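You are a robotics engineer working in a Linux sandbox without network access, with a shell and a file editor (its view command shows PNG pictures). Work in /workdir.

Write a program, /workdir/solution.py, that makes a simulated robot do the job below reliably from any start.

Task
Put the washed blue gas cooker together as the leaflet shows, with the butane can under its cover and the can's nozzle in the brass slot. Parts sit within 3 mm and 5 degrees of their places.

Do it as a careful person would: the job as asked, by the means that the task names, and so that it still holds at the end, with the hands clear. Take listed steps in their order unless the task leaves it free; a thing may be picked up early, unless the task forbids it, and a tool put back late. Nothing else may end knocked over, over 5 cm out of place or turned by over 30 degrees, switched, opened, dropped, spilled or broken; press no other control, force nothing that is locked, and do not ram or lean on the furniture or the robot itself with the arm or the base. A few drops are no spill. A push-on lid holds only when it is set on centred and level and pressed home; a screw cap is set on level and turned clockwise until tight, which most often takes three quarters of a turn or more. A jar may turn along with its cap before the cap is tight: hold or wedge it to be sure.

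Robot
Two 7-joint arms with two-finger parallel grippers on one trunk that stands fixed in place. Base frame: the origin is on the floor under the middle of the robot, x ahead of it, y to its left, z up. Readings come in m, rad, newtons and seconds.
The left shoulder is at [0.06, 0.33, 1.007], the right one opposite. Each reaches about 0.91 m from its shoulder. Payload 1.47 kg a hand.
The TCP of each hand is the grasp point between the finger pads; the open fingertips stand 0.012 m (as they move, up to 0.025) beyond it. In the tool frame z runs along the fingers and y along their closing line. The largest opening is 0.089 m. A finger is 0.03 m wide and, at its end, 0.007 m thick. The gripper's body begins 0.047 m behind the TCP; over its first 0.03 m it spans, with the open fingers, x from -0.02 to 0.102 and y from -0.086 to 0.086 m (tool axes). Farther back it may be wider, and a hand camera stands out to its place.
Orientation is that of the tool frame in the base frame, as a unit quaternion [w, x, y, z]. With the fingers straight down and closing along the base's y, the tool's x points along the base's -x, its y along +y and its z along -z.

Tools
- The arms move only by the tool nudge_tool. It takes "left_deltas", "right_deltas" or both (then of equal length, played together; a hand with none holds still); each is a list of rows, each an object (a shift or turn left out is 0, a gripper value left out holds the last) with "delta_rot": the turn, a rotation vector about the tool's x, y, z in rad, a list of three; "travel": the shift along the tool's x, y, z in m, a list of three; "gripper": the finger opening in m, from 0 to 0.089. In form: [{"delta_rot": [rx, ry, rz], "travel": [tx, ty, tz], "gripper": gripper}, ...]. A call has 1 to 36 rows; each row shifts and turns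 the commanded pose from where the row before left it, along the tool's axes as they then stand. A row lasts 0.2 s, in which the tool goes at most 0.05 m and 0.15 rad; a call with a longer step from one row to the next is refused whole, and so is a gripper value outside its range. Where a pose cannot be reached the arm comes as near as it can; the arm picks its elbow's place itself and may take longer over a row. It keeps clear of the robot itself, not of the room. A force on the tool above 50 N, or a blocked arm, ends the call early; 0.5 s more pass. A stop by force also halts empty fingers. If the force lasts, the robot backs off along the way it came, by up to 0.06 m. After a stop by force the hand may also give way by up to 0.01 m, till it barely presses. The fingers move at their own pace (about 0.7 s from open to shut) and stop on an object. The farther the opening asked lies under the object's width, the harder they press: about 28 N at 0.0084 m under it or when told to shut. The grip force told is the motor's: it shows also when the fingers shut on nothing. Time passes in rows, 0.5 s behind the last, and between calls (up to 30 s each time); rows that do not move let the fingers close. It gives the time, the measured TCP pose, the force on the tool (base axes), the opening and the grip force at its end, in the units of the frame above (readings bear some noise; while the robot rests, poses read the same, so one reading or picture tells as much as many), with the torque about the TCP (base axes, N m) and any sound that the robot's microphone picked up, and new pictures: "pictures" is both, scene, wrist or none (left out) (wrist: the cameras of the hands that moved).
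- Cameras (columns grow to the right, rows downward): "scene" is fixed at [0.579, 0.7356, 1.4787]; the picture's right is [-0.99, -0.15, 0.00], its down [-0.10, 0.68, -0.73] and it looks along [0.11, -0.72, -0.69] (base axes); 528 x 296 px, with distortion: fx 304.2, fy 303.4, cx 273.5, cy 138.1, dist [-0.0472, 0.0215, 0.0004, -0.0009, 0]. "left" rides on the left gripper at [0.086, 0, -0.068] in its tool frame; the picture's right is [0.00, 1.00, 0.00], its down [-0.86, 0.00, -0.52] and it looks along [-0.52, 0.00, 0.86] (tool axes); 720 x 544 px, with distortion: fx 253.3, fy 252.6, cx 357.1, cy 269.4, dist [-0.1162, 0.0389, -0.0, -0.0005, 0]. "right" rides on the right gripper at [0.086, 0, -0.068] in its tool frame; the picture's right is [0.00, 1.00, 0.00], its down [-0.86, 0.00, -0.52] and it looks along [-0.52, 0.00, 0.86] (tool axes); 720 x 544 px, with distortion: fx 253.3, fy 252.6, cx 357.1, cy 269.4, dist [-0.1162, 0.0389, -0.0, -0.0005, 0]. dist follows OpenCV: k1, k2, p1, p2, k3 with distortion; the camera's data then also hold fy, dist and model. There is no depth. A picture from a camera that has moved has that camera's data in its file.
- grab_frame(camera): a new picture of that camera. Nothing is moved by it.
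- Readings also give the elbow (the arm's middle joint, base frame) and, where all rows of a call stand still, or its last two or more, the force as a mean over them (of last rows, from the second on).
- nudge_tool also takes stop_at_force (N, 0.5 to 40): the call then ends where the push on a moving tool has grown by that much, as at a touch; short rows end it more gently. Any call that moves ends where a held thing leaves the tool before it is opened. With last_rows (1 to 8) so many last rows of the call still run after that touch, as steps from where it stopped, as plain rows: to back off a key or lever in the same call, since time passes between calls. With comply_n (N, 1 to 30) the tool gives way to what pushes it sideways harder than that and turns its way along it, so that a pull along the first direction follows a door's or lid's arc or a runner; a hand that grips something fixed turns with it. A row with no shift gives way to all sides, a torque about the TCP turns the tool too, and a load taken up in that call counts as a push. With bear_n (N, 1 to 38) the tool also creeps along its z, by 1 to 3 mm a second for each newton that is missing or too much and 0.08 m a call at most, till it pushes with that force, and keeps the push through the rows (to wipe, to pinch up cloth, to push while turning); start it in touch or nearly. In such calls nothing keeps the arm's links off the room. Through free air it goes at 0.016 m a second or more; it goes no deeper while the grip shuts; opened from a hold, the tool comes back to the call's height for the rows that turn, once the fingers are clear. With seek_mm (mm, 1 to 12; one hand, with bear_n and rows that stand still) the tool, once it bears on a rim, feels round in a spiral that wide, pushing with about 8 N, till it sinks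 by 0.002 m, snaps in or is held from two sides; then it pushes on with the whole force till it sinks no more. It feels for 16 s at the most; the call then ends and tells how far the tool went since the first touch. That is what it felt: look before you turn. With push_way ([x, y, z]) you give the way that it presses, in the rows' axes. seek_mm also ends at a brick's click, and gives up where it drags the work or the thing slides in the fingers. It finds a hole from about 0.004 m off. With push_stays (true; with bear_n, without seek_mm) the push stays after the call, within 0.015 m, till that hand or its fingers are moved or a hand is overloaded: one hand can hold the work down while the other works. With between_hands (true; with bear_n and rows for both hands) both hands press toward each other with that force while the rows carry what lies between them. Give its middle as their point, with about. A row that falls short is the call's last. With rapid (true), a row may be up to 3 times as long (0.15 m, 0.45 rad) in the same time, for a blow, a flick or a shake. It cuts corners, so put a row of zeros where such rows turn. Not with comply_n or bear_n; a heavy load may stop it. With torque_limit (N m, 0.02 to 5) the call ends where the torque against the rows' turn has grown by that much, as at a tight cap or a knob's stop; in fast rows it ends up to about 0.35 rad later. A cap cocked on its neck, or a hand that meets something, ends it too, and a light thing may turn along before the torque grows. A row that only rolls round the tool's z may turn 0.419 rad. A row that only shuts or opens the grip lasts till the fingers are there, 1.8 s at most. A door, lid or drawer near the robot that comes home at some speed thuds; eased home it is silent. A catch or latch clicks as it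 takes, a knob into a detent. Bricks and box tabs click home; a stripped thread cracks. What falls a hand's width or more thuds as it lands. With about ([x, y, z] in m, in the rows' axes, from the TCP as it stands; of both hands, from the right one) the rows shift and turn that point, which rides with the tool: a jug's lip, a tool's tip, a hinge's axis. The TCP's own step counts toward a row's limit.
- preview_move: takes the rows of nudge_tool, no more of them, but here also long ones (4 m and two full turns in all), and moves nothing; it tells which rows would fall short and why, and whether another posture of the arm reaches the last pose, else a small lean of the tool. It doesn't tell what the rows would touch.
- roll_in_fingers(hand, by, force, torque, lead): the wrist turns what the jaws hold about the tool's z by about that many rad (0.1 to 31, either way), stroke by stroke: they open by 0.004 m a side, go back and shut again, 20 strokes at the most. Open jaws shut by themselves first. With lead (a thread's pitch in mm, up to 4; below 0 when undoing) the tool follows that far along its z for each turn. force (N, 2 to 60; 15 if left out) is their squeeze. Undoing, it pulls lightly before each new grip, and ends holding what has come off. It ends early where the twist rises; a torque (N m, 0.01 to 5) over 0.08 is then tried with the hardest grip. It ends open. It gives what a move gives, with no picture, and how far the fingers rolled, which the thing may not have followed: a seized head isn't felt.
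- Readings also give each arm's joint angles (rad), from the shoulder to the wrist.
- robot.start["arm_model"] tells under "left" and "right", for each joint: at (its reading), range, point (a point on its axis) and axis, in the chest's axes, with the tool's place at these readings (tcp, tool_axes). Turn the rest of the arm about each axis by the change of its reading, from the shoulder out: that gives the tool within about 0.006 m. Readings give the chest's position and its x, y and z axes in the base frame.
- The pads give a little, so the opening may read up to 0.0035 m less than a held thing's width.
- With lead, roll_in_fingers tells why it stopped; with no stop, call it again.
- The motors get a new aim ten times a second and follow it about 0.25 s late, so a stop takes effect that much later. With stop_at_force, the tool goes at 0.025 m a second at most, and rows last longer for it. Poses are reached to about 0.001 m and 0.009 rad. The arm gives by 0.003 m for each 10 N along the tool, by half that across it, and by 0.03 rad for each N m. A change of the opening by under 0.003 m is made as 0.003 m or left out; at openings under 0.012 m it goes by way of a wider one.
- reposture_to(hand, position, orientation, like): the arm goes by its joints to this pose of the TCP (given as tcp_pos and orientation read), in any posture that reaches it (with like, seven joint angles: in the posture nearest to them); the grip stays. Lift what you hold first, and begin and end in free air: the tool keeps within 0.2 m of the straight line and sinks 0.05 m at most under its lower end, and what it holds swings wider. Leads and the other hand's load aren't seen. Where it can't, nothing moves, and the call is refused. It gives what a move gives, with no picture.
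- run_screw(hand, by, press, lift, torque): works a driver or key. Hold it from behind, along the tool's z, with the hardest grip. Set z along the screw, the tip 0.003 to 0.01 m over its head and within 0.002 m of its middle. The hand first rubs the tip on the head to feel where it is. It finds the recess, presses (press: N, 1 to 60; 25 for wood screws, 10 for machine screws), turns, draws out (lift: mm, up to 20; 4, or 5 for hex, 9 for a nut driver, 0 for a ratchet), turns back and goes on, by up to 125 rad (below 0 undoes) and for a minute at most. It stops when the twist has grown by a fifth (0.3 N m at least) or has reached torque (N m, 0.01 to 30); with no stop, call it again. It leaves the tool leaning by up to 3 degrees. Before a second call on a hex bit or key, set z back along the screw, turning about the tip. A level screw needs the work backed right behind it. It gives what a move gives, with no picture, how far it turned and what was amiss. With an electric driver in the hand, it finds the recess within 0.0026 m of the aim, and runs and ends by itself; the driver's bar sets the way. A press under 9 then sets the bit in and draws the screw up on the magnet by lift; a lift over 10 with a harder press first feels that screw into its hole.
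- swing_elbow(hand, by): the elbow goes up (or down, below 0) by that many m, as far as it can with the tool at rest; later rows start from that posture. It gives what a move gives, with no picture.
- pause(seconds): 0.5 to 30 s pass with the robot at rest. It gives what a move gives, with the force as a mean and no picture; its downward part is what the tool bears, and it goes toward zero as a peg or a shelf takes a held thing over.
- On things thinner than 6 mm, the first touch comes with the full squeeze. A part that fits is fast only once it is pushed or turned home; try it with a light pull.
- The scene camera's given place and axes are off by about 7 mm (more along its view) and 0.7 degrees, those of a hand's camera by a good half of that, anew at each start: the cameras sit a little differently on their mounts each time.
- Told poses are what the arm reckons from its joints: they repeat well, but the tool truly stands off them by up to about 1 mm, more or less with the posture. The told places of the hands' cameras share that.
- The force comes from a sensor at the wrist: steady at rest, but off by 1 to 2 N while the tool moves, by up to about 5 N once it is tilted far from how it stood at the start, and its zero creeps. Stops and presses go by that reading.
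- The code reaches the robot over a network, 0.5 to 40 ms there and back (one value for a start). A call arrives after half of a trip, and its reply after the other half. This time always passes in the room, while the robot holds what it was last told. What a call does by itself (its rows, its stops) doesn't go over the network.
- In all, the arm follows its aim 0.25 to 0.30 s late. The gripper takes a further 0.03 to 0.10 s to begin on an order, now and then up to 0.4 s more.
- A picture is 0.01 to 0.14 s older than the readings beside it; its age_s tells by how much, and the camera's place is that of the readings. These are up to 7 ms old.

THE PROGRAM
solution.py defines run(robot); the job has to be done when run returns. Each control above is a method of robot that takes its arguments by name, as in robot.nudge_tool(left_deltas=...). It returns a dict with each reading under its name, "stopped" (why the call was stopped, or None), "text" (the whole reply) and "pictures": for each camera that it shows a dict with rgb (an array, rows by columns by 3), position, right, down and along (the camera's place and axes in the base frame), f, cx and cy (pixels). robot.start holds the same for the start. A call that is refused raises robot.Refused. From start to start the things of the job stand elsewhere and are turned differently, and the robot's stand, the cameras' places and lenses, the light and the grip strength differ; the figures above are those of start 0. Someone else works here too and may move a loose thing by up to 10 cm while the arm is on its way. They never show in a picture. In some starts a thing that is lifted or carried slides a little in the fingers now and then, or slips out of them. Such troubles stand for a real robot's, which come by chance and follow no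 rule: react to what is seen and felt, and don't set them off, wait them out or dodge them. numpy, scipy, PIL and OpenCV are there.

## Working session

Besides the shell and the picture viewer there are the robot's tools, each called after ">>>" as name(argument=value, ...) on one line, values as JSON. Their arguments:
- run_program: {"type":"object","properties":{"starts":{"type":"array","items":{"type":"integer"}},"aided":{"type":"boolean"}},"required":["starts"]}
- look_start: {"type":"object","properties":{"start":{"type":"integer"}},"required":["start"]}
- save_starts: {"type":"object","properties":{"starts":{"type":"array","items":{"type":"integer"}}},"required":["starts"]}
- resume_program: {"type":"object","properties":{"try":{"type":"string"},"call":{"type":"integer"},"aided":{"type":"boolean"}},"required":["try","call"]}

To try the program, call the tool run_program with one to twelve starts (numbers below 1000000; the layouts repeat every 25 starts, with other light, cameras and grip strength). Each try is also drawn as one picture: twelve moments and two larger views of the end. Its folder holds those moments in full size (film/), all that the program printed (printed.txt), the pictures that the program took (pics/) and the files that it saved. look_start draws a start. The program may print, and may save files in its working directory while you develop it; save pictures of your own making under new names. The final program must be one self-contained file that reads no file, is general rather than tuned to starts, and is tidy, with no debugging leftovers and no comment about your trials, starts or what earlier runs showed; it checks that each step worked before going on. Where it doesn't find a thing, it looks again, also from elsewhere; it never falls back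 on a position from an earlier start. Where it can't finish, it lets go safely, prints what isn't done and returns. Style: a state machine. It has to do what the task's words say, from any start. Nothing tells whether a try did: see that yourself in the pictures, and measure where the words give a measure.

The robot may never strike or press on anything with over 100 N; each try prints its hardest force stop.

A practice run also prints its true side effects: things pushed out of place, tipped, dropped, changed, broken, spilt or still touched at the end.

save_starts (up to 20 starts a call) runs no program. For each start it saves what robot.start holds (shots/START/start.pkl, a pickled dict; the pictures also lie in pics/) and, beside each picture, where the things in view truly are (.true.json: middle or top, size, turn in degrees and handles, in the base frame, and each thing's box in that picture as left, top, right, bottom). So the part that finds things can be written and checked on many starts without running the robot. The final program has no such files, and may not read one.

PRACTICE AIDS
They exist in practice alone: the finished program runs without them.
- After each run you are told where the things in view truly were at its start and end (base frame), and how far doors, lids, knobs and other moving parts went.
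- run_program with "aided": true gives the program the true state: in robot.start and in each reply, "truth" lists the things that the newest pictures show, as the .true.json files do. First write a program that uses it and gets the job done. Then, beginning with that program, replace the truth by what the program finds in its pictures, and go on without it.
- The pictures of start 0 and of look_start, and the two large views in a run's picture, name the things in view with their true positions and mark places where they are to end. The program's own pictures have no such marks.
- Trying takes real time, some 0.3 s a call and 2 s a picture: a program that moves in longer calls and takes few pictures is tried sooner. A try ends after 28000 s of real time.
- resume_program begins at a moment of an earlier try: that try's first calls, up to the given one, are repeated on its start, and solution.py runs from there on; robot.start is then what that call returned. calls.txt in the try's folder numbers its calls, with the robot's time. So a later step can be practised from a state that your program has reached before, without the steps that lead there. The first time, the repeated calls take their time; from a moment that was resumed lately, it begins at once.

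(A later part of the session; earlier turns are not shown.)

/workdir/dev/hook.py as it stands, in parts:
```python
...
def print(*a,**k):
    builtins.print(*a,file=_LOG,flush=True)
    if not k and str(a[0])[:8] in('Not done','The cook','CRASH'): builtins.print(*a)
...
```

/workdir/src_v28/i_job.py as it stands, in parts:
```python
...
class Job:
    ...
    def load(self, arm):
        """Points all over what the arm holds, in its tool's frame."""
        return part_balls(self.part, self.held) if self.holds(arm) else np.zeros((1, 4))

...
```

>>> run_program(starts=[2112,2113,2114,2115,2116,2117,2118,2119,2120,2121,2122,2123])

```text
start 2112: the program ran to its end; ended at 566 s after 324 calls; force stops 0; side effects: none; picture: runs/047_start2112/film.png
truly, at the start (base frame, m): blue cooker body middle [0.614, -0.092, 0.793], turned 176.0 degrees; round drip pan middle [0.715, 0.191, 0.76], turned -3.0 degrees; black pan support middle [0.73, -0.295, 0.78], turned -90.0 degrees; silver burner cup middle [0.487, 0.105, 0.759], turned -63.0 degrees; brass flame ring middle [0.539, 0.227, 0.76], turned 87.0 degrees; black burner cap middle [0.562, 0.33, 0.759], turned -145.0 degrees; green butane can middle [0.507, -0.309, 0.82], turned 85.0 degrees; blue can cover middle [0.573, -0.417, 0.794], turned 86.0 degrees; yellow prep board middle [0.66, -0.06, 0.746], turned -90.0 degrees
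truly, at the end (base frame, m): blue cooker body middle [0.614, -0.092, 0.793], turned 176.0 degrees; round drip pan middle [0.654, -0.105, 0.826], turned -46.0 degrees; black pan support middle [0.655, -0.104, 0.849], turned -4.0 degrees; silver burner cup middle [0.655, -0.104, 0.833], turned -98.0 degrees; brass flame ring middle [0.654, -0.104, 0.847], turned 74.0 degrees; black burner cap middle [0.654, -0.104, 0.857], turned 60.0 degrees; green butane can middle [0.526, -0.089, 0.81], turned 176.0 degrees; blue can cover middle [0.525, -0.094, 0.82], turned 176.0 degrees
The drip pan is in place.
Setback in LIFT: the part has left the hand.
The silver cup is in place.
The brass ring is in place.
The black cap is in place.
The pan support is in place.
The butane can is in place.
The can cover is in place.
The cooker is put together.

start 2113: the program ran to its end; ended at 417 s after 237 calls; force stops 0; side effects: none; picture: runs/047_start2113/film.png
truly, at the start (base frame, m): blue cooker body middle [0.552, 0.092, 0.793], turned -90.0 degrees; round drip pan middle [0.636, 0.327, 0.76], turned -90.0 degrees; black pan support middle [0.631, -0.143, 0.78], turned -90.0 degrees; silver burner cup middle [0.407, 0.321, 0.764], turned -100.0 degrees; brass flame ring middle [0.462, 0.447, 0.76], turned 19.0 degrees; black burner cap middle [0.564, 0.461, 0.759], turned 91.0 degrees; green butane can middle [0.438, -0.147, 0.82], turned 166.0 degrees; blue can cover middle [0.459, -0.286, 0.794], turned 3.0 degrees; yellow prep board middle [0.561, 0.092, 0.746], turned -90.0 degrees
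truly, at the end (base frame, m): blue cooker body middle [0.552, 0.092, 0.793], turned -90.0 degrees; round drip pan middle [0.562, 0.134, 0.826], turned -111.0 degrees; black pan support middle [0.561, 0.134, 0.849], turned -90.0 degrees; silver burner cup middle [0.561, 0.134, 0.833], turned -121.0 degrees; brass flame ring middle [0.562, 0.134, 0.847], turned -14.0 degrees; black burner cap middle [0.562, 0.134, 0.857], turned 50.0 degrees; green butane can middle [0.556, 0.003, 0.81], turned 90.0 degrees; blue can cover middle [0.561, 0.005, 0.82], turned 90.0 degrees
The drip pan is in place.
The silver cup is in place.
The brass ring is in place.
The black cap is in place.
The pan support is in place.
The butane can is in place.
The can cover is in place.
The cooker is put together.

start 2114: the program ran to its end; ended at 1877 s after 868 calls; force stops 0; side effects: stove2 cup on the floor; picture: runs/047_start2114/film.png
truly, at the start (base frame, m): blue cooker body middle [0.651, -0.01, 0.793], turned -90.0 degrees; round drip pan middle [0.735, 0.225, 0.76], turned -90.0 degrees; black pan support middle [0.705, -0.228, 0.78], turned 0.0 degrees; silver burner cup middle [0.479, 0.25, 0.761], turned 158.0 degrees; brass flame ring middle [0.576, 0.321, 0.76], turned -165.0 degrees; black burner cap middle [0.612, 0.439, 0.755], turned -122.0 degrees; green butane can middle [0.539, -0.243, 0.82], turned -140.0 degrees; blue can cover middle [0.569, -0.418, 0.794], turned 157.0 degrees
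truly, at the end (base frame, m): blue cooker body middle [0.651, -0.01, 0.793], turned -90.0 degrees; round drip pan middle [0.66, 0.031, 0.826], turned -106.0 degrees; black pan support middle [0.705, -0.228, 0.78], turned 0.0 degrees; silver burner cup middle [0.843, 0.417, 0.012], turned 175.0 degrees; brass flame ring middle [0.576, 0.321, 0.76], turned -165.0 degrees; black burner cap middle [0.612, 0.439, 0.755], turned -122.0 degrees; green butane can middle [0.539, -0.243, 0.82], turned -140.0 degrees; blue can cover middle [0.569, -0.418, 0.794], turned 157.0 degrees; yellow prep board middle [0.66, -0.01, 0.746], turned -90.0 degrees; gas cooker leaflet middle [0.938, -0.06, 0.873], turned -90.0 degrees
The drip pan is in place.
Setback in CARRY: the part has left the hand.
Setback in APPROACH: there is no clear way.
Setback in APPROACH: there is no clear way.
Not done: silver cup, brass ring, black cap, pan support, butane can, can cover

start 2115: the program ran to its end; ended at 448 s after 248 calls; force stops 0; side effects: none; picture: runs/047_start2115/film.png
truly, at the start (base frame, m): blue cooker body middle [0.554, 0.043, 0.794], turned -14.0 degrees; round drip pan middle [0.675, 0.282, 0.76], turned -89.0 degrees; black pan support middle [0.679, -0.188, 0.78], turned -89.0 degrees; silver burner cup middle [0.452, 0.291, 0.764], turned 159.0 degrees; brass flame ring middle [0.49, 0.467, 0.76], turned -30.0 degrees; black burner cap middle [0.617, 0.408, 0.759], turned 65.0 degrees; green butane can middle [0.462, -0.163, 0.82], turned -105.0 degrees; blue can cover middle [0.619, -0.345, 0.794], turned -67.0 degrees; yellow prep board middle [0.605, 0.045, 0.746], turned -89.0 degrees
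truly, at the end (base frame, m): blue cooker body middle [0.555, 0.044, 0.793], turned -14.0 degrees; round drip pan middle [0.517, 0.063, 0.826], turned -111.0 degrees; black pan support middle [0.517, 0.062, 0.849], turned -104.0 degrees; silver burner cup middle [0.517, 0.063, 0.833], turned 136.0 degrees; brass flame ring middle [0.517, 0.063, 0.847], turned -75.0 degrees; black burner cap middle [0.517, 0.063, 0.857], turned 27.0 degrees; blue can cover middle [0.642, 0.03, 0.82], turned 166.0 degrees
The drip pan is in place.
The silver cup is in place.
The brass ring is in place.
The black cap is in place.
The pan support is in place.
Setback in APPROACH: there is no clear way.
The butane can is in place.
The can cover is in place.
The cooker is put together.

start 2116: the program ran to its end; ended at 491 s after 269 calls; force stops 0; side effects: none; picture: runs/047_start2116/film.png
truly, at the start (base frame, m): blue cooker body middle [0.642, -0.026, 0.793], turned 87.0 degrees; round drip pan middle [0.785, 0.225, 0.76], turned -90.0 degrees; black pan support middle [0.78, -0.245, 0.78], turned -90.0 degrees; silver burner cup middle [0.578, 0.427, 0.764], turned -174.0 degrees; brass flame ring middle [0.597, 0.26, 0.76], turned -21.0 degrees; black burner cap middle [0.705, 0.392, 0.759], turned 102.0 degrees; green butane can middle [0.584, -0.219, 0.82], turned -176.0 degrees; blue can cover middle [0.683, -0.404, 0.794], turned -92.0 degrees; yellow prep board middle [0.71, -0.01, 0.746], turned -90.0 degrees
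truly, at the end (base frame, m): blue cooker body middle [0.642, -0.026, 0.793], turned 88.0 degrees; round drip pan middle [0.631, -0.069, 0.826], turned -122.0 degrees; black pan support middle [0.631, -0.067, 0.849], turned -3.0 degrees; silver burner cup middle [0.631, -0.068, 0.833], turned 58.0 degrees; brass flame ring middle [0.631, -0.069, 0.847], turned -164.0 degrees; black burner cap middle [0.631, -0.068, 0.857], turned 66.0 degrees; green butane can middle [0.642, 0.061, 0.81], turned 87.0 degrees; blue can cover middle [0.636, 0.062, 0.82], turned -92.0 degrees
The drip pan is in place.
The silver cup is in place.
The brass ring is in place.
The black cap is in place.
The pan support is in place.
The butane can is in place.
The can cover is in place.
The cooker is put together.

start 2117: the program ran to its end; ended at 717 s after 399 calls; force stops 0; side effects: none; picture: runs/047_start2117/film.png
truly, at the start (base frame, m): blue cooker body middle [0.686, -0.038, 0.793], turned -180.0 degrees; round drip pan middle [0.793, 0.189, 0.76], turned -93.0 degrees; black pan support middle [0.776, -0.251, 0.78], turned -91.0 degrees; silver burner cup middle [0.552, 0.178, 0.764], turned 80.0 degrees; brass flame ring middle [0.626, 0.256, 0.76], turned -91.0 degrees; black burner cap middle [0.676, 0.382, 0.759], turned 69.0 degrees; green butane can middle [0.656, -0.257, 0.82], turned -67.0 degrees; blue can cover middle [0.731, -0.416, 0.794], turned -66.0 degrees; yellow prep board middle [0.708, -0.015, 0.746], turned -91.0 degrees
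truly, at the end (base frame, m): blue cooker body middle [0.686, -0.038, 0.793], turned -180.0 degrees; round drip pan middle [0.728, -0.047, 0.826], turned -145.0 degrees; black pan support middle [0.728, -0.046, 0.849], turned 0.0 degrees; silver burner cup middle [0.728, -0.046, 0.833], turned -131.0 degrees; brass flame ring middle [0.729, -0.046, 0.847], turned -19.0 degrees; black burner cap middle [0.729, -0.046, 0.857], turned -41.0 degrees; blue can cover middle [0.598, -0.048, 0.82], turned 0.0 degrees
The drip pan is in place.
Setback in LIFT: the part has left the hand.
Setback in CARRY: the part has left the hand.
Setback in LIFT: the part has left the hand.
The silver cup is in place.
The brass ring is in place.
The black cap is in place.
The pan support is in place.
The butane can is in place.
The can cover is in place.
The cooker is put together.

start 2118: the program ran to its end; ended at 439 s after 245 calls; force stops 0; side effects: none; picture: runs/047_start2118/film.png
truly, at the start (base frame, m): blue cooker body middle [0.643, -0.062, 0.793], turned -90.0 degrees; round drip pan middle [0.728, 0.173, 0.76], turned -90.0 degrees; black pan support middle [0.721, -0.297, 0.78], turned -90.0 degrees; silver burner cup middle [0.497, 0.158, 0.764], turned 167.0 degrees; brass flame ring middle [0.568, 0.208, 0.76], turned -90.0 degrees; black burner cap middle [0.609, 0.288, 0.759], turned 75.0 degrees; green butane can middle [0.558, -0.293, 0.82], turned -4.0 degrees; blue can cover middle [0.578, -0.453, 0.794], turned -75.0 degrees; yellow prep board middle [0.652, -0.062, 0.746], turned -90.0 degrees
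truly, at the end (base frame, m): blue cooker body middle [0.643, -0.062, 0.793], turned -90.0 degrees; round drip pan middle [0.653, -0.021, 0.826], turned -113.0 degrees; black pan support middle [0.652, -0.02, 0.849], turned -90.0 degrees; silver burner cup middle [0.653, -0.02, 0.833], turned 147.0 degrees; brass flame ring middle [0.653, -0.021, 0.847], turned -98.0 degrees; black burner cap middle [0.653, -0.021, 0.857], turned -21.0 degrees; green butane can middle [0.647, -0.149, 0.81], turned -90.0 degrees; blue can cover middle [0.652, -0.151, 0.82], turned 90.0 degrees
The drip pan is in place.
The silver cup is in place.
The brass ring is in place.
The black cap is in place.
The pan support is in place.
The butane can is in place.
The can cover is in place.
The cooker is put together.

start 2119: the program ran to its end; ended at 766 s after 431 calls; force stops 0; side effects: none; picture: runs/047_start2119/film.png
truly, at the start (base frame, m): blue cooker body middle [0.684, 0.098, 0.793], turned -92.0 degrees; round drip pan middle [0.777, 0.329, 0.76], turned -92.0 degrees; black pan support middle [0.753, -0.14, 0.78], turned -92.0 degrees; silver burner cup middle [0.587, 0.29, 0.764], turned 51.0 degrees; brass flame ring middle [0.618, 0.37, 0.76], turned -92.0 degrees; black burner cap middle [0.634, 0.476, 0.759], turned 52.0 degrees; green butane can middle [0.625, -0.098, 0.82], turned -150.0 degrees; blue can cover middle [0.732, -0.303, 0.794], turned -71.0 degrees; yellow prep board middle [0.693, 0.097, 0.746], turned -92.0 degrees
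truly, at the end (base frame, m): blue cooker body middle [0.684, 0.098, 0.793], turned -92.0 degrees; round drip pan middle [0.694, 0.138, 0.826], turned -102.0 degrees; black pan support middle [0.695, 0.139, 0.849], turned -92.0 degrees; silver burner cup middle [0.695, 0.139, 0.833], turned 42.0 degrees; brass flame ring middle [0.695, 0.139, 0.847], turned -129.0 degrees; black burner cap middle [0.695, 0.138, 0.857], turned 28.0 degrees; blue can cover middle [0.689, 0.01, 0.82], turned -92.0 degrees
The drip pan is in place.
The silver cup is in place.
The brass ring is in place.
Setback in CARRY: the part has left the hand.
Setback in CARRY: the part has left the hand.
The black cap is in place.
Setback in CARRY: the part has left the hand.
Setback in LIFT: the part has left the hand.
The pan support is in place.
The butane can is in place.
Setback in CARRY: the part has left the hand.
The can cover is in place.
The cooker is put together.

start 2120: the program ran to its end; ended at 443 s after 260 calls; force stops 0; side effects: none; picture: runs/047_start2120/film.png
truly, at the start (base frame, m): blue cooker body middle [0.602, -0.011, 0.793], turned -90.0 degrees; round drip pan middle [0.672, 0.233, 0.76], turned 120.0 degrees; black pan support middle [0.681, -0.246, 0.78], turned -90.0 degrees; silver burner cup middle [0.511, 0.177, 0.764], turned 1.0 degrees; brass flame ring middle [0.511, 0.269, 0.76], turned 16.0 degrees; black burner cap middle [0.543, 0.445, 0.75], turned -12.0 degrees; green butane can middle [0.497, -0.248, 0.82], turned -26.0 degrees; blue can cover middle [0.634, -0.371, 0.794], turned 92.0 degrees; yellow prep board middle [0.611, -0.011, 0.746], turned -90.0 degrees
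truly, at the end (base frame, m): blue cooker body middle [0.602, -0.011, 0.793], turned -90.0 degrees; round drip pan middle [0.611, 0.031, 0.826], turned 79.0 degrees; black pan support middle [0.612, 0.031, 0.849], turned -90.0 degrees; silver burner cup middle [0.611, 0.031, 0.833], turned -15.0 degrees; brass flame ring middle [0.611, 0.03, 0.847], turned 7.0 degrees; black burner cap middle [0.611, 0.03, 0.857], turned -58.0 degrees; blue can cover middle [0.612, -0.099, 0.82], turned 90.0 degrees
The drip pan is in place.
The silver cup is in place.
The brass ring is in place.
The black cap is in place.
The pan support is in place.
The butane can is in place.
The can cover is in place.
The cooker is put together.

start 2121: the program ran to its end; ended at 622 s after 341 calls; force stops 0; side effects: none; picture: runs/047_start2121/film.png
truly, at the start (base frame, m): blue cooker body middle [0.55, -0.059, 0.793], turned -90.0 degrees; round drip pan middle [0.636, 0.176, 0.76], turned -90.0 degrees; black pan support middle [0.627, -0.294, 0.78], turned -90.0 degrees; silver burner cup middle [0.38, 0.052, 0.761], turned -115.0 degrees; brass flame ring middle [0.493, 0.393, 0.756], turned -87.0 degrees; black burner cap middle [0.507, 0.262, 0.759], turned -33.0 degrees; green butane can middle [0.413, -0.26, 0.82], turned -10.0 degrees; blue can cover middle [0.482, -0.422, 0.794], turned -7.0 degrees; yellow prep board middle [0.559, -0.059, 0.746], turned -90.0 degrees
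truly, at the end (base frame, m): blue cooker body middle [0.55, -0.059, 0.793], turned -90.0 degrees; round drip pan middle [0.559, -0.017, 0.826], turned -101.0 degrees; black pan support middle [0.56, -0.016, 0.849], turned -90.0 degrees; silver burner cup middle [0.56, -0.017, 0.833], turned 116.0 degrees; brass flame ring middle [0.56, -0.017, 0.847], turned -131.0 degrees; black burner cap middle [0.56, -0.017, 0.857], turned 39.0 degrees; green butane can middle [0.553, -0.148, 0.81], turned -90.0 degrees; blue can cover middle [0.558, -0.146, 0.82], turned 90.0 degrees
The drip pan is in place.
The silver cup is in place.
The brass ring is in place.
Setback in CARRY: the part has left the hand.
The black cap is in place.
The pan support is in place.
The butane can is in place.
Setback in CARRY: the part has left the hand.
The can cover is in place.
The cooker is put together.

start 2122: the program ran to its end; ended at 439 s after 256 calls; force stops 0; side effects: none; picture: runs/047_start2122/film.png
truly, at the start (base frame, m): blue cooker body middle [0.602, -0.074, 0.793], turned -90.0 degrees; round drip pan middle [0.686, 0.161, 0.76], turned -90.0 degrees; black pan support middle [0.681, -0.309, 0.78], turned -90.0 degrees; silver burner cup middle [0.436, 0.129, 0.758], turned -150.0 degrees; brass flame ring middle [0.542, 0.287, 0.76], turned 11.0 degrees; black burner cap middle [0.68, 0.289, 0.759], turned 81.0 degrees; green butane can middle [0.474, -0.26, 0.82], turned -74.0 degrees; blue can cover middle [0.495, -0.453, 0.794], turned 96.0 degrees; yellow prep board middle [0.611, -0.074, 0.746], turned -90.0 degrees
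truly, at the end (base frame, m): blue cooker body middle [0.602, -0.074, 0.793], turned -90.0 degrees; round drip pan middle [0.612, -0.032, 0.826], turned -111.0 degrees; silver burner cup middle [0.611, -0.032, 0.833], turned 149.0 degrees; brass flame ring middle [0.611, -0.031, 0.847], turned -15.0 degrees; black burner cap middle [0.612, -0.031, 0.857], turned 57.0 degrees; green butane can middle [0.606, -0.161, 0.81], turned 90.0 degrees
The drip pan is in place.
The silver cup is in place.
The brass ring is in place.
The black cap is in place.
The pan support is in place.
The butane can is in place.
The can cover is in place.
The cooker is put together.

start 2123: the program ran to its end; ended at 479 s after 272 calls; force stops 0; side effects: none; picture: runs/047_start2123/film.png
truly, at the start (base frame, m): blue cooker body middle [0.601, -0.11, 0.793], turned -90.0 degrees; round drip pan middle [0.685, 0.125, 0.76], turned -90.0 degrees; black pan support middle [0.68, -0.345, 0.78], turned -90.0 degrees; silver burner cup middle [0.472, 0.068, 0.764], turned 15.0 degrees; brass flame ring middle [0.493, 0.168, 0.76], turned -173.0 degrees; black burner cap middle [0.513, 0.304, 0.759], turned -1.0 degrees; green butane can middle [0.515, -0.355, 0.82], turned 179.0 degrees; blue can cover middle [0.516, -0.501, 0.794], turned 66.0 degrees; yellow prep board middle [0.61, -0.11, 0.746], turned -90.0 degrees
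truly, at the end (base frame, m): blue cooker body middle [0.601, -0.11, 0.793], turned -90.0 degrees; round drip pan middle [0.61, -0.069, 0.826], turned -82.0 degrees; black pan support middle [0.61, -0.068, 0.849], turned -90.0 degrees; silver burner cup middle [0.61, -0.068, 0.833], turned 2.0 degrees; brass flame ring middle [0.61, -0.069, 0.847], turned 177.0 degrees; black burner cap middle [0.61, -0.069, 0.857], turned 76.0 degrees; green butane can middle [0.605, -0.199, 0.81], turned 90.0 degrees; blue can cover middle [0.609, -0.199, 0.82], turned 90.0 degrees
The drip pan is in place.
The silver cup is in place.
The brass ring is in place.
The black cap is in place.
The pan support is in place.
The butane can is in place.
The can cover is in place.
The cooker is put together.
```

View /workdir/runs/047_start2114/film.png

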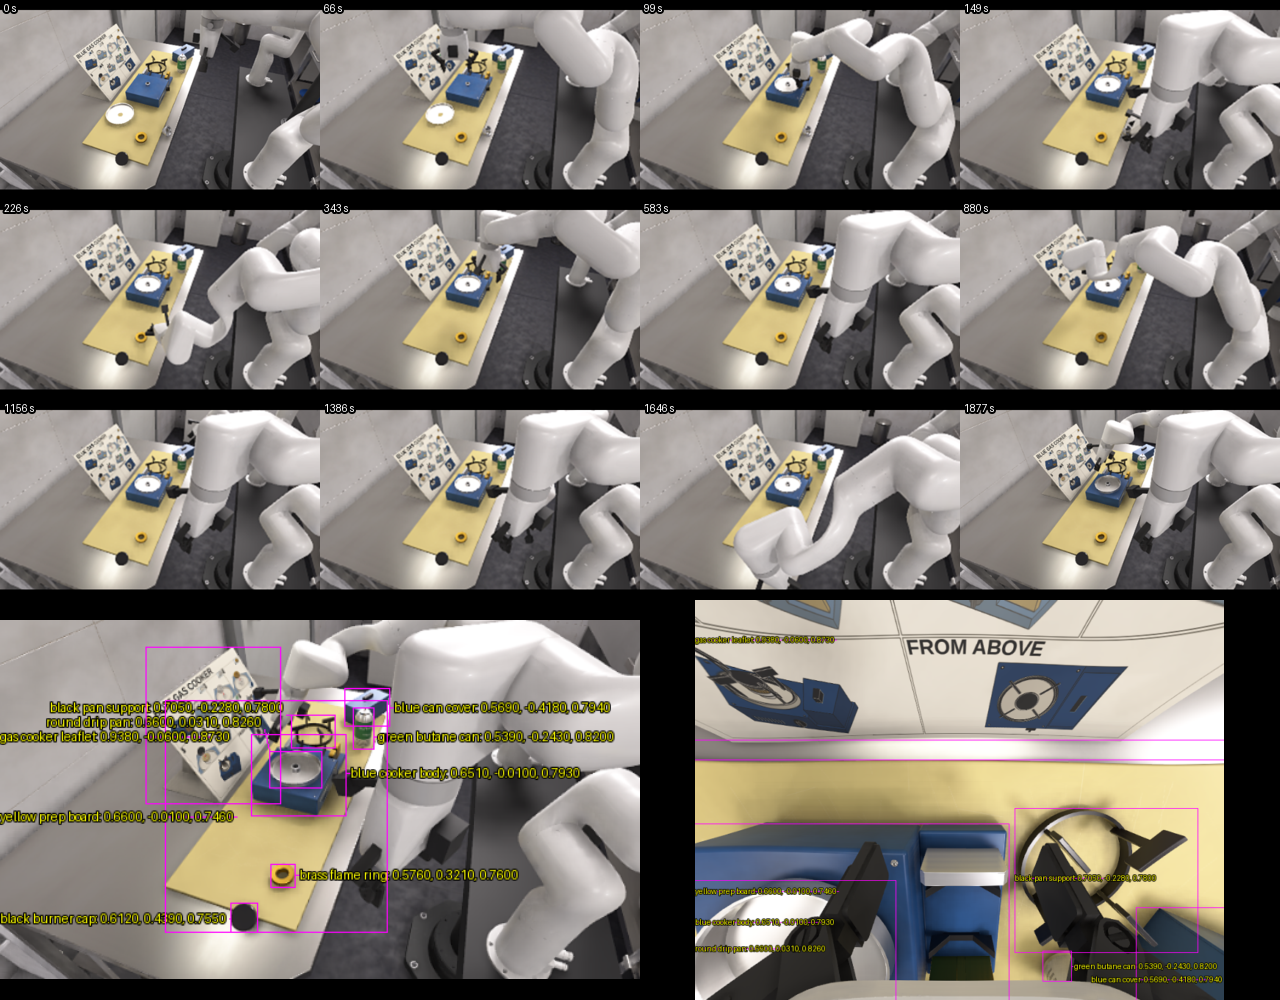

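View /workdir/runs/047_start2122/film.png

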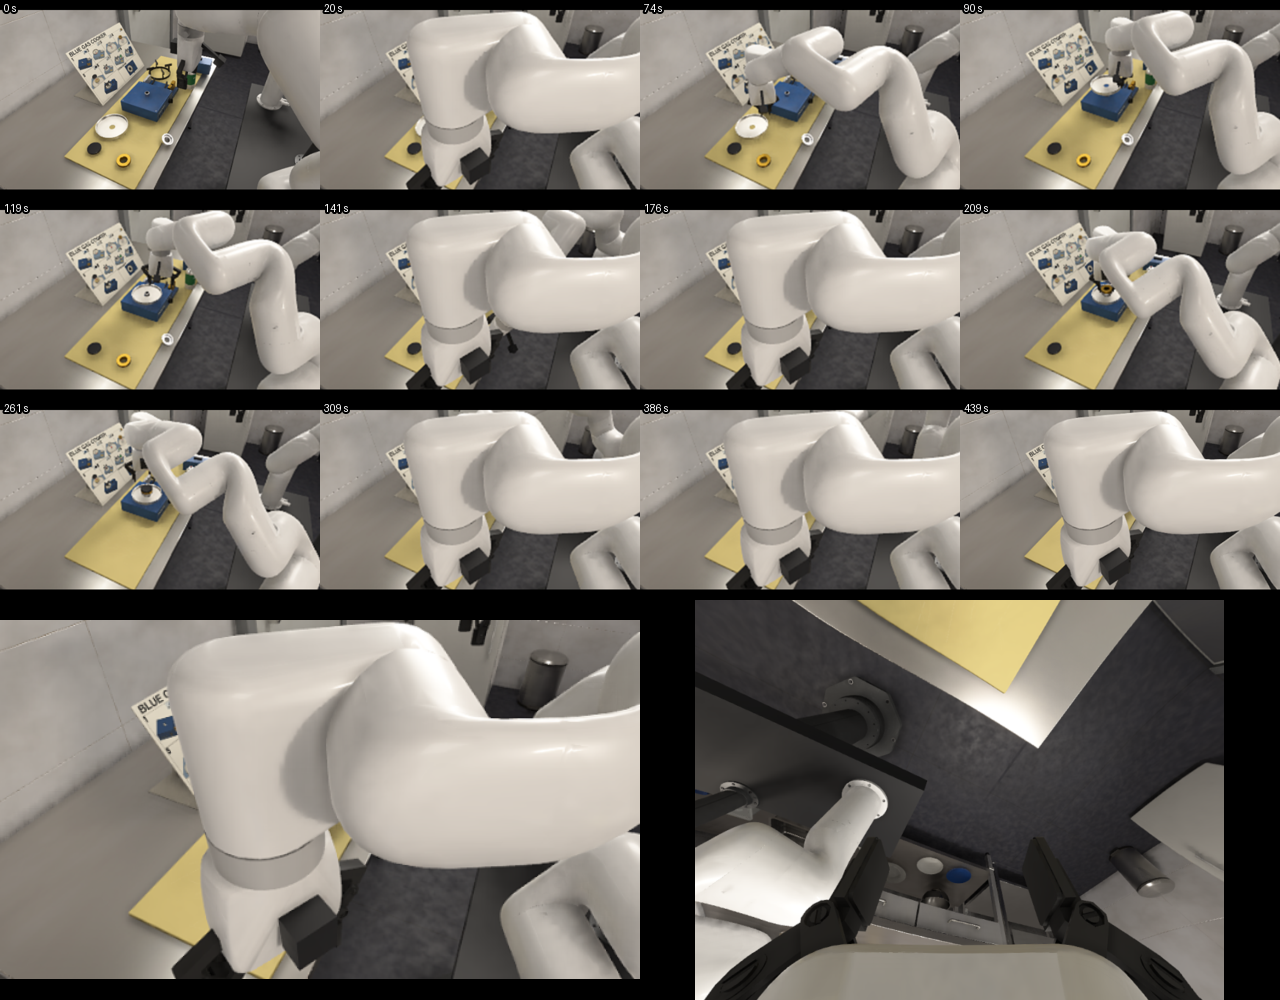

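```bash
cd /workdir; sed -n 55,125p runs/047_start2114/calls.txt | cut -c1-160; ls runs/047_start2114/pics | grep png | head -40 | tr '\n' ' '; echo; ls runs/047_start2122/pics | grep png | tail -8
```

```text
55 141.3 s nudge_tool
56 142.6 s nudge_tool
57 143.5 s nudge_tool
58 146.3 s nudge_tool
59 148.6 s nudge_tool
60 149.6 s nudge_tool
61 151.4 s nudge_tool
62 152.3 s nudge_tool
63 154.7 s nudge_tool
64 155.7 s nudge_tool
65 156.3 s preview_move
66 157.1 s nudge_tool
67 159.8 s nudge_tool
68 160.7 s nudge_tool
69 161.7 s nudge_tool
70 164.0 s nudge_tool
71 165.4 s nudge_tool
72 166.3 s nudge_tool
73 167.3 s nudge_tool
74 167.6 s preview_move
75 169.6 s nudge_tool
76 173.3 s reposture_to
77 173.4 s preview_move
78 174.1 s nudge_tool
79 174.2 s preview_move
80 180.3 s nudge_tool
81 181.3 s nudge_tool
82 181.4 s preview_move
83 183.2 s nudge_tool
84 185.3 s reposture_to
85 185.3 s preview_move
86 187.5 s nudge_tool
87 188.5 s nudge_tool
88 188.7 s preview_move
89 190.8 s nudge_tool
90 191.6 s nudge_tool
91 196.6 s reposture_to
92 196.7 s preview_move
93 199.0 s nudge_tool
94 200.0 s nudge_tool
95 225.7 s preview_move
96 228.0 s nudge_tool
97 230.8 s reposture_to
98 230.8 s preview_move
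99 232.4 s nudge_tool
100 233.3 s nudge_tool
101 233.5 s preview_move
102 235.1 s nudge_tool
103 237.1 s reposture_to
104 237.2 s preview_move
105 239.1 s nudge_tool
106 240.1 s nudge_tool
107 240.3 s preview_move
108 242.3 s nudge_tool
109 243.0 s nudge_tool
110 245.2 s reposture_to
111 245.2 s preview_move
112 246.7 s nudge_tool
113 247.7 s nudge_tool
114 247.9 s preview_move
115 249.6 s nudge_tool
116 251.5 s reposture_to
117 251.5 s preview_move
118 253.7 s nudge_tool
119 254.6 s nudge_tool
120 254.9 s preview_move
121 257.1 s nudge_tool
122 259.8 s reposture_to
123 259.9 s preview_move
124 261.8 s nudge_tool
125 263.5 s nudge_tool
000_left.png 000_right.png 000_scene.png 004_left.png 006_left.png 009_left.png 013_right.png 015_right.png 018_right.png 025_left.png 032_left.png 037_left.png 042_left.png 044_left.png 056_left.png 067_right.png 072_right.png 078_right.png 082_right.png 093_right.png 102_left.png 109_left.png 117_left.png 124_left.png 131_left.png 138_left.png 145_left.png 151_left.png 158_left.png 169_right.png 175_right.png 185_left.png 192_left.png 195_left.png 203_right.png 210_right.png 220_left.png 223_left.png 229_left.png 236_left.png 
249_right.png
254_right.png
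259_right.png
262_right.png
264_right.png
275_right.png
278_right.png
284_right.png
```

```bash
cd /workdir && P=runs/047_start2114/pics; python dev/mont.py /tmp/m1.png 3 0.7 $P/067_right.png $P/072_right.png $P/078_right.png $P/082_right.png $P/093_right.png $P/102_left.png; P=runs/047_start2122/pics; python dev/mont.py /tmp/m2.png 2 0.9 $P/275_right.png $P/278_right.png; python - <<'E'
import json
for n in ('067','072','078','082'):
    d=json.load(open(f'/workdir/runs/047_start2114/pics/{n}_right.json')); print(n,{k:d[k] for k in ('position','along','right')})
E
cat src/g_plan.py | sed -n 1,200p
```

```text
067 {'position': [0.309, 0.2441, 0.8327], 'along': [0.9241, 0.0382, -0.3802], 'right': [-0.0385, 0.9993, 0.0067]}
072 {'position': [0.4237, 0.2522, 0.9297], 'along': [0.269, -0.0013, -0.9632], 'right': [-0.0152, -0.9999, -0.0028]}
078 {'position': [0.477, 0.2514, 0.8822], 'along': [0.2406, -0.0119, -0.9706], 'right': [-0.0524, -0.9987, -0.0008]}
082 {'position': [0.4773, 0.2514, 0.9219], 'along': [0.2332, -0.0137, -0.9723], 'right': [-0.0532, -0.9986, 0.0012]}

# ---------------------------------------------------------------------------------------------- planning

STANDOFF = 70 * MM
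OVERLOOK, HOVER = 40 * MM, 10 * MM
CLEARANCE = 18 * MM
ELBOW_ROOM = 0.225    # between a forearm and the column of the other arm
Obstacle = collections.namedtuple("Obstacle", "shape pose margin worry")
Transfer = collections.namedtuple("Transfer", "cost part hand grip pick spot hand_over", defaults=(None, False))


class World:
    """Where the things are, and which parts sit on the cooker."""

    def __init__(self):
        self.poses, self.seated = {}, []
        self.cooker = BODY.shape    # the body and the seated parts as one shape
        self.stance = None          # how high and how level the body stands

    def seat(self, part):
        return self.poses[BODY] @ part.seat

    def shape(self, thing):
        return self.cooker if thing is BODY else thing.shape

    def set_seated(self, parts):
        back = inverse(self.poses[BODY])
        self.seated = list(parts)
        self.cooker = Shape(BODY.shape.solids + [Placed(solid, back @ self.poses[part])
                                                 for part in self.seated for solid in part.shape.solids])

    def with_part(self, part, T, seated=False):
        """A copy of the world in which the part lies elsewhere.  The body takes along what sits on it."""
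        other = copy.copy(self)
        riders = {rider: T @ inverse(self.poses[BODY]) @ self.poses[rider] for rider in self.seated if part is BODY}
        other.poses, other.seated = {**self.poses, **riders, part: T}, self.seated + [part] * seated
        return other

    def without(self, thing):
        """A copy of the world that lacks the thing and, with the body, all that sits on it."""
        other, gone = copy.copy(self), (thing, *self.seated) if thing is BODY else (thing,)
        other.poses = {t: T for t, T in self.poses.items() if t not in gone}
        other.seated = [t for t in self.seated if t not in gone]
        return other

    @property
    def table(self):
        return self.poses[BOARD][2, 3] - BOARD_THICKNESS

    def over(self, thing, solid, spots, margin=0.0):
        """Which spots of the floor plan lie within the outline of a level box of the thing."""
        T = self.poses[thing] @ solid.frame
        return (np.abs((spots - T[:2, 3]) @ T[:2, :2]) < solid.half[:2] + margin).all(-1)

    def on_table(self, spots):
        """Which spots lie on the board or on the table close round it, but not at the leaflet."""
        x, y = np.moveaxis((spots - self.poses[BOARD][:2, 3]) @ self.poses[BOARD][:2, :2], -1, 0)
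        return (x > -0.23) & (x < np.where(np.abs(y) < 0.33, 0.18, 0.28)) & (np.abs(y) < 0.58)

    def ground(self, spots):
        """The height of what a thing would lie on at each spot: the table, the board, or the cooker's bay or deck."""
        height = self.table + BOARD_THICKNESS * self.over(BOARD, BOARD.shape.solids[0], spots)
        for solid, top in zip(BODY.shape.solids[1::-1] if BODY in self.poses else (), (BAY_FLOOR, DECK)):
            height = np.where(self.over(BODY, solid, spots), self.poses[BODY][2, 3] + top * MM, height)
        return height

    def on_cooker(self, spots, margin=0.0):
        return BODY in self.poses and self.over(BODY, BODY.shape.solids[1], spots, margin)

    def squarely_on_board(self, body, margin):
        return self.over(BOARD, BOARD.shape.solids[0], apply(body, FEET)[:, :2], -margin).all()

    def landed(self, thing, T, sight):
        """The pose slid along the line of sight till the thing just touches something; None if that is far."""
        ways = moved([T] * 33, np.outer(np.linspace(-16, 16, 33) * MM, sight))
        space = room(self.obstacles(thing)[1:], carried(ways, part_balls(thing, np.eye(4)))).min(1)
        touching = np.flatnonzero((space[:-1] < 0) & (space[1:] >= 0))
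        return ways[touching[np.abs(touching - 16).argmin()]] if len(touching) else None

    def steadiness(self, thing, T):
        """One if the thing would stay in this pose, less if it would tip over, nought if it is sunk in or afloat."""
        points = apply(T, np.vstack([thing.shape.skin, thing.shape.shell]))
        space = room(self.obstacles(thing)[1:], np.c_[points, np.zeros(len(points))][:, None]).min(1)
        if abs(space.min()) > 4 * MM:
            return 0.0
        feet = cv2.convexHull((points[space < space.min() + 4 * MM, :2] / MM).astype(np.float32))
        middle = apply(T, thing.shape.middle)[:2] / MM
        return 1.0 if cv2.pointPolygonTest(feet, tuple(middle), True) > -5 else 0.65

    def others(self, *things):
        """The shapes and poses that may hide the given things."""
        things += tuple(self.seated) if BODY in things else ()
        return [(t.shape, T) for t, T in self.poses.items() if t not in things and t is not BOARD]

    def obstacles(self, *without, give=0.0):
        """All that the hand has to keep off, the leaflet first.  It may brush the cooker and its parts by give."""
        board = self.poses[BOARD]
        found = [Obstacle(LEAFLET, board, 5 * MM, 2)] + [Obstacle(flat, board, MM, 0) for flat in (BOARD.shape, TABLE)]
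        for thing, T in self.poses.items():
            if thing is not BOARD and thing not in without:
                fixed = thing is BODY or thing in self.seated
                found.append(Obstacle(thing.shape, T, 0.1 * MM - give if fixed else 2.5 * MM, 0.5 if fixed else 2))
        return found


def room(obstacles, spheres, far=0.03):
    """For each set of balls (sets by balls by x, y, z, radius), the room left to each obstacle."""
    points, radii = spheres[..., :3].reshape(-1, 3), spheres[..., 3].ravel()
    least = np.full((len(spheres), len(obstacles)), far)
    for k, (shape, T, _, _) in enumerate(obstacles):
        local = apply(inverse(T), points)
        near = np.flatnonzero((np.abs(local - shape.middle) - (shape.high - shape.low) / 2).max(1) < far + radii)
        if len(near):
            np.minimum.at(least[:, k], near // spheres.shape[1], shape.distance(local[near]) - radii[near])
    return least


def carried(poses, spheres):
    """The balls as they stand at each of the poses."""
    points = np.einsum("nij,pj->npi", poses[:, :3, :3], spheres[:, :3]) + poses[:, None, :3, 3]
    return np.concatenate([points, np.broadcast_to(spheres[:, 3:], (*points.shape[:2], 1))], 2)


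def part_balls(part, held):
    """Points all over a held part, in the tool's frame."""
    points = apply(held, part.shape.skin[::2])
    return np.c_[points, np.zeros(len(points))]


def crowding(obstacles, spheres):
    """A cost for each set of balls: infinite where they touch something, nought where they have room."""
    spare = room(obstacles, spheres) - [o.margin for o in obstacles]
    cost = (np.clip(1 - spare / (10 * MM), 0, 1) ** 2 * [o.worry for o in obstacles]).sum(1)
    return np.where((spare < 0).any(1), np.inf, cost)


def moved(poses, shifts):
    poses = np.array(poses)
    poses[:, :3, 3] += shifts
    return poses


class Planner:
    """Chooses hands, grips and paths that are in reach and keep the hand off everything."""

    def __init__(self, chains):
        self.chains = chains

    def other(self, hand):
        return next(other for other in self.chains if other != hand)

    def effort(self, hand, tools, obstacles):
        """The strain of each tool pose; infinite where it is out of reach or the forearm would hit something."""
        chain = self.chains[hand]
        cost = np.full(len(tools), np.inf)
        near = np.flatnonzero(np.linalg.norm(tools[:, :3, 3] - 0.2 * tools[:, :3, 2] - chain.shoulder, axis=1) < 0.76)
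        if len(near):
            q, cost[near] = chain.postures(tools[near])
            joints = chain.forward(q)[3]
            forearm = joints[:, 3, None] + (joints[:, 5] - joints[:, 3])[:, None] * np.linspace(0, 1, 5)[:, None]
            cost[near] += crowding(obstacles, np.concatenate([forearm, np.full((len(q), 5, 1), 0.07)], 2))
            column = self.chains[self.other(hand)].shoulder
            spare = np.linalg.norm((forearm - column)[..., :2], axis=2).min(1) - ELBOW_ROOM
            cost[near] += np.where(spare < 0, np.inf, 15 * np.maximum(0.05 - spare, 0))
        return cost

    def strokes(self, hand, tools, shifts, openings, obstacles):
        """The cost of each straight stroke from a tool pose by its shift.  The fingers go from the first of their
        two openings to the second before the stroke."""
        cost = np.zeros(len(tools))
        for end in (0, 1):
            live = np.flatnonzero(np.isfinite(cost))
            cost[live] += self.effort(hand, moved(tools[live], shifts[live] * end), obstacles) / 2
        worst = np.zeros(len(tools))
        for pair in {tuple(row) for row in openings}:
            for opening, share in ((pair[0], 0), (pair[1], 0), (pair[1], 0.25), (pair[1], 0.6), (pair[1], 1)):
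                live = np.flatnonzero(np.isfinite(cost + worst) & (openings == pair).all(1))
                if len(live):
                    spheres = carried(moved(tools[live], shifts[live] * share), hand_balls(opening))
                    worst[live] = np.maximum(worst[live], crowding(obstacles, spheres))
        return cost + worst

    def picks(self, world, hand, part, grips):
        """Tool poses and costs, grips by turns, for taking the part where it lies."""
        T = world.poses[part]
        tools = np.array([T @ part.turns @ grip.tool for grip in grips])
        openings = np.repeat([(grip.width, grip.wide) for grip in grips], len(part.turns), 0)
        flat = tools.reshape(-1, 4, 4)
        cost = self.strokes(hand, flat, -STANDOFF * flat[:, :3, 2], openings, world.obstacles(part))
        live = np.flatnonzero(np.isfinite(cost))
        cost[live] += self.effort(hand, moved(flat[live], 0.04 * Z), world.obstacles(part)) / 4
        return tools, cost.reshape(len(grips), -1)

    def places(self, world, hand, part, grips, spot, held=None):
        """Tool poses and costs, grips by turns, for putting the part on the spot, or on its seat if that is None.
        held is the part's pose in the tool's frame, once that has been measured."""
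        goal = world.seat(part) if spot is None else spot
        tools = np.array([goal @ part.turns @ (grip.tool if held is None else inverse(held)) for grip in grips])
        openings = np.repeat([(grip.width, grip.loose) for grip in grips], len(part.turns), 0)
        flat = tools.reshape(-1, 4, 4)
```

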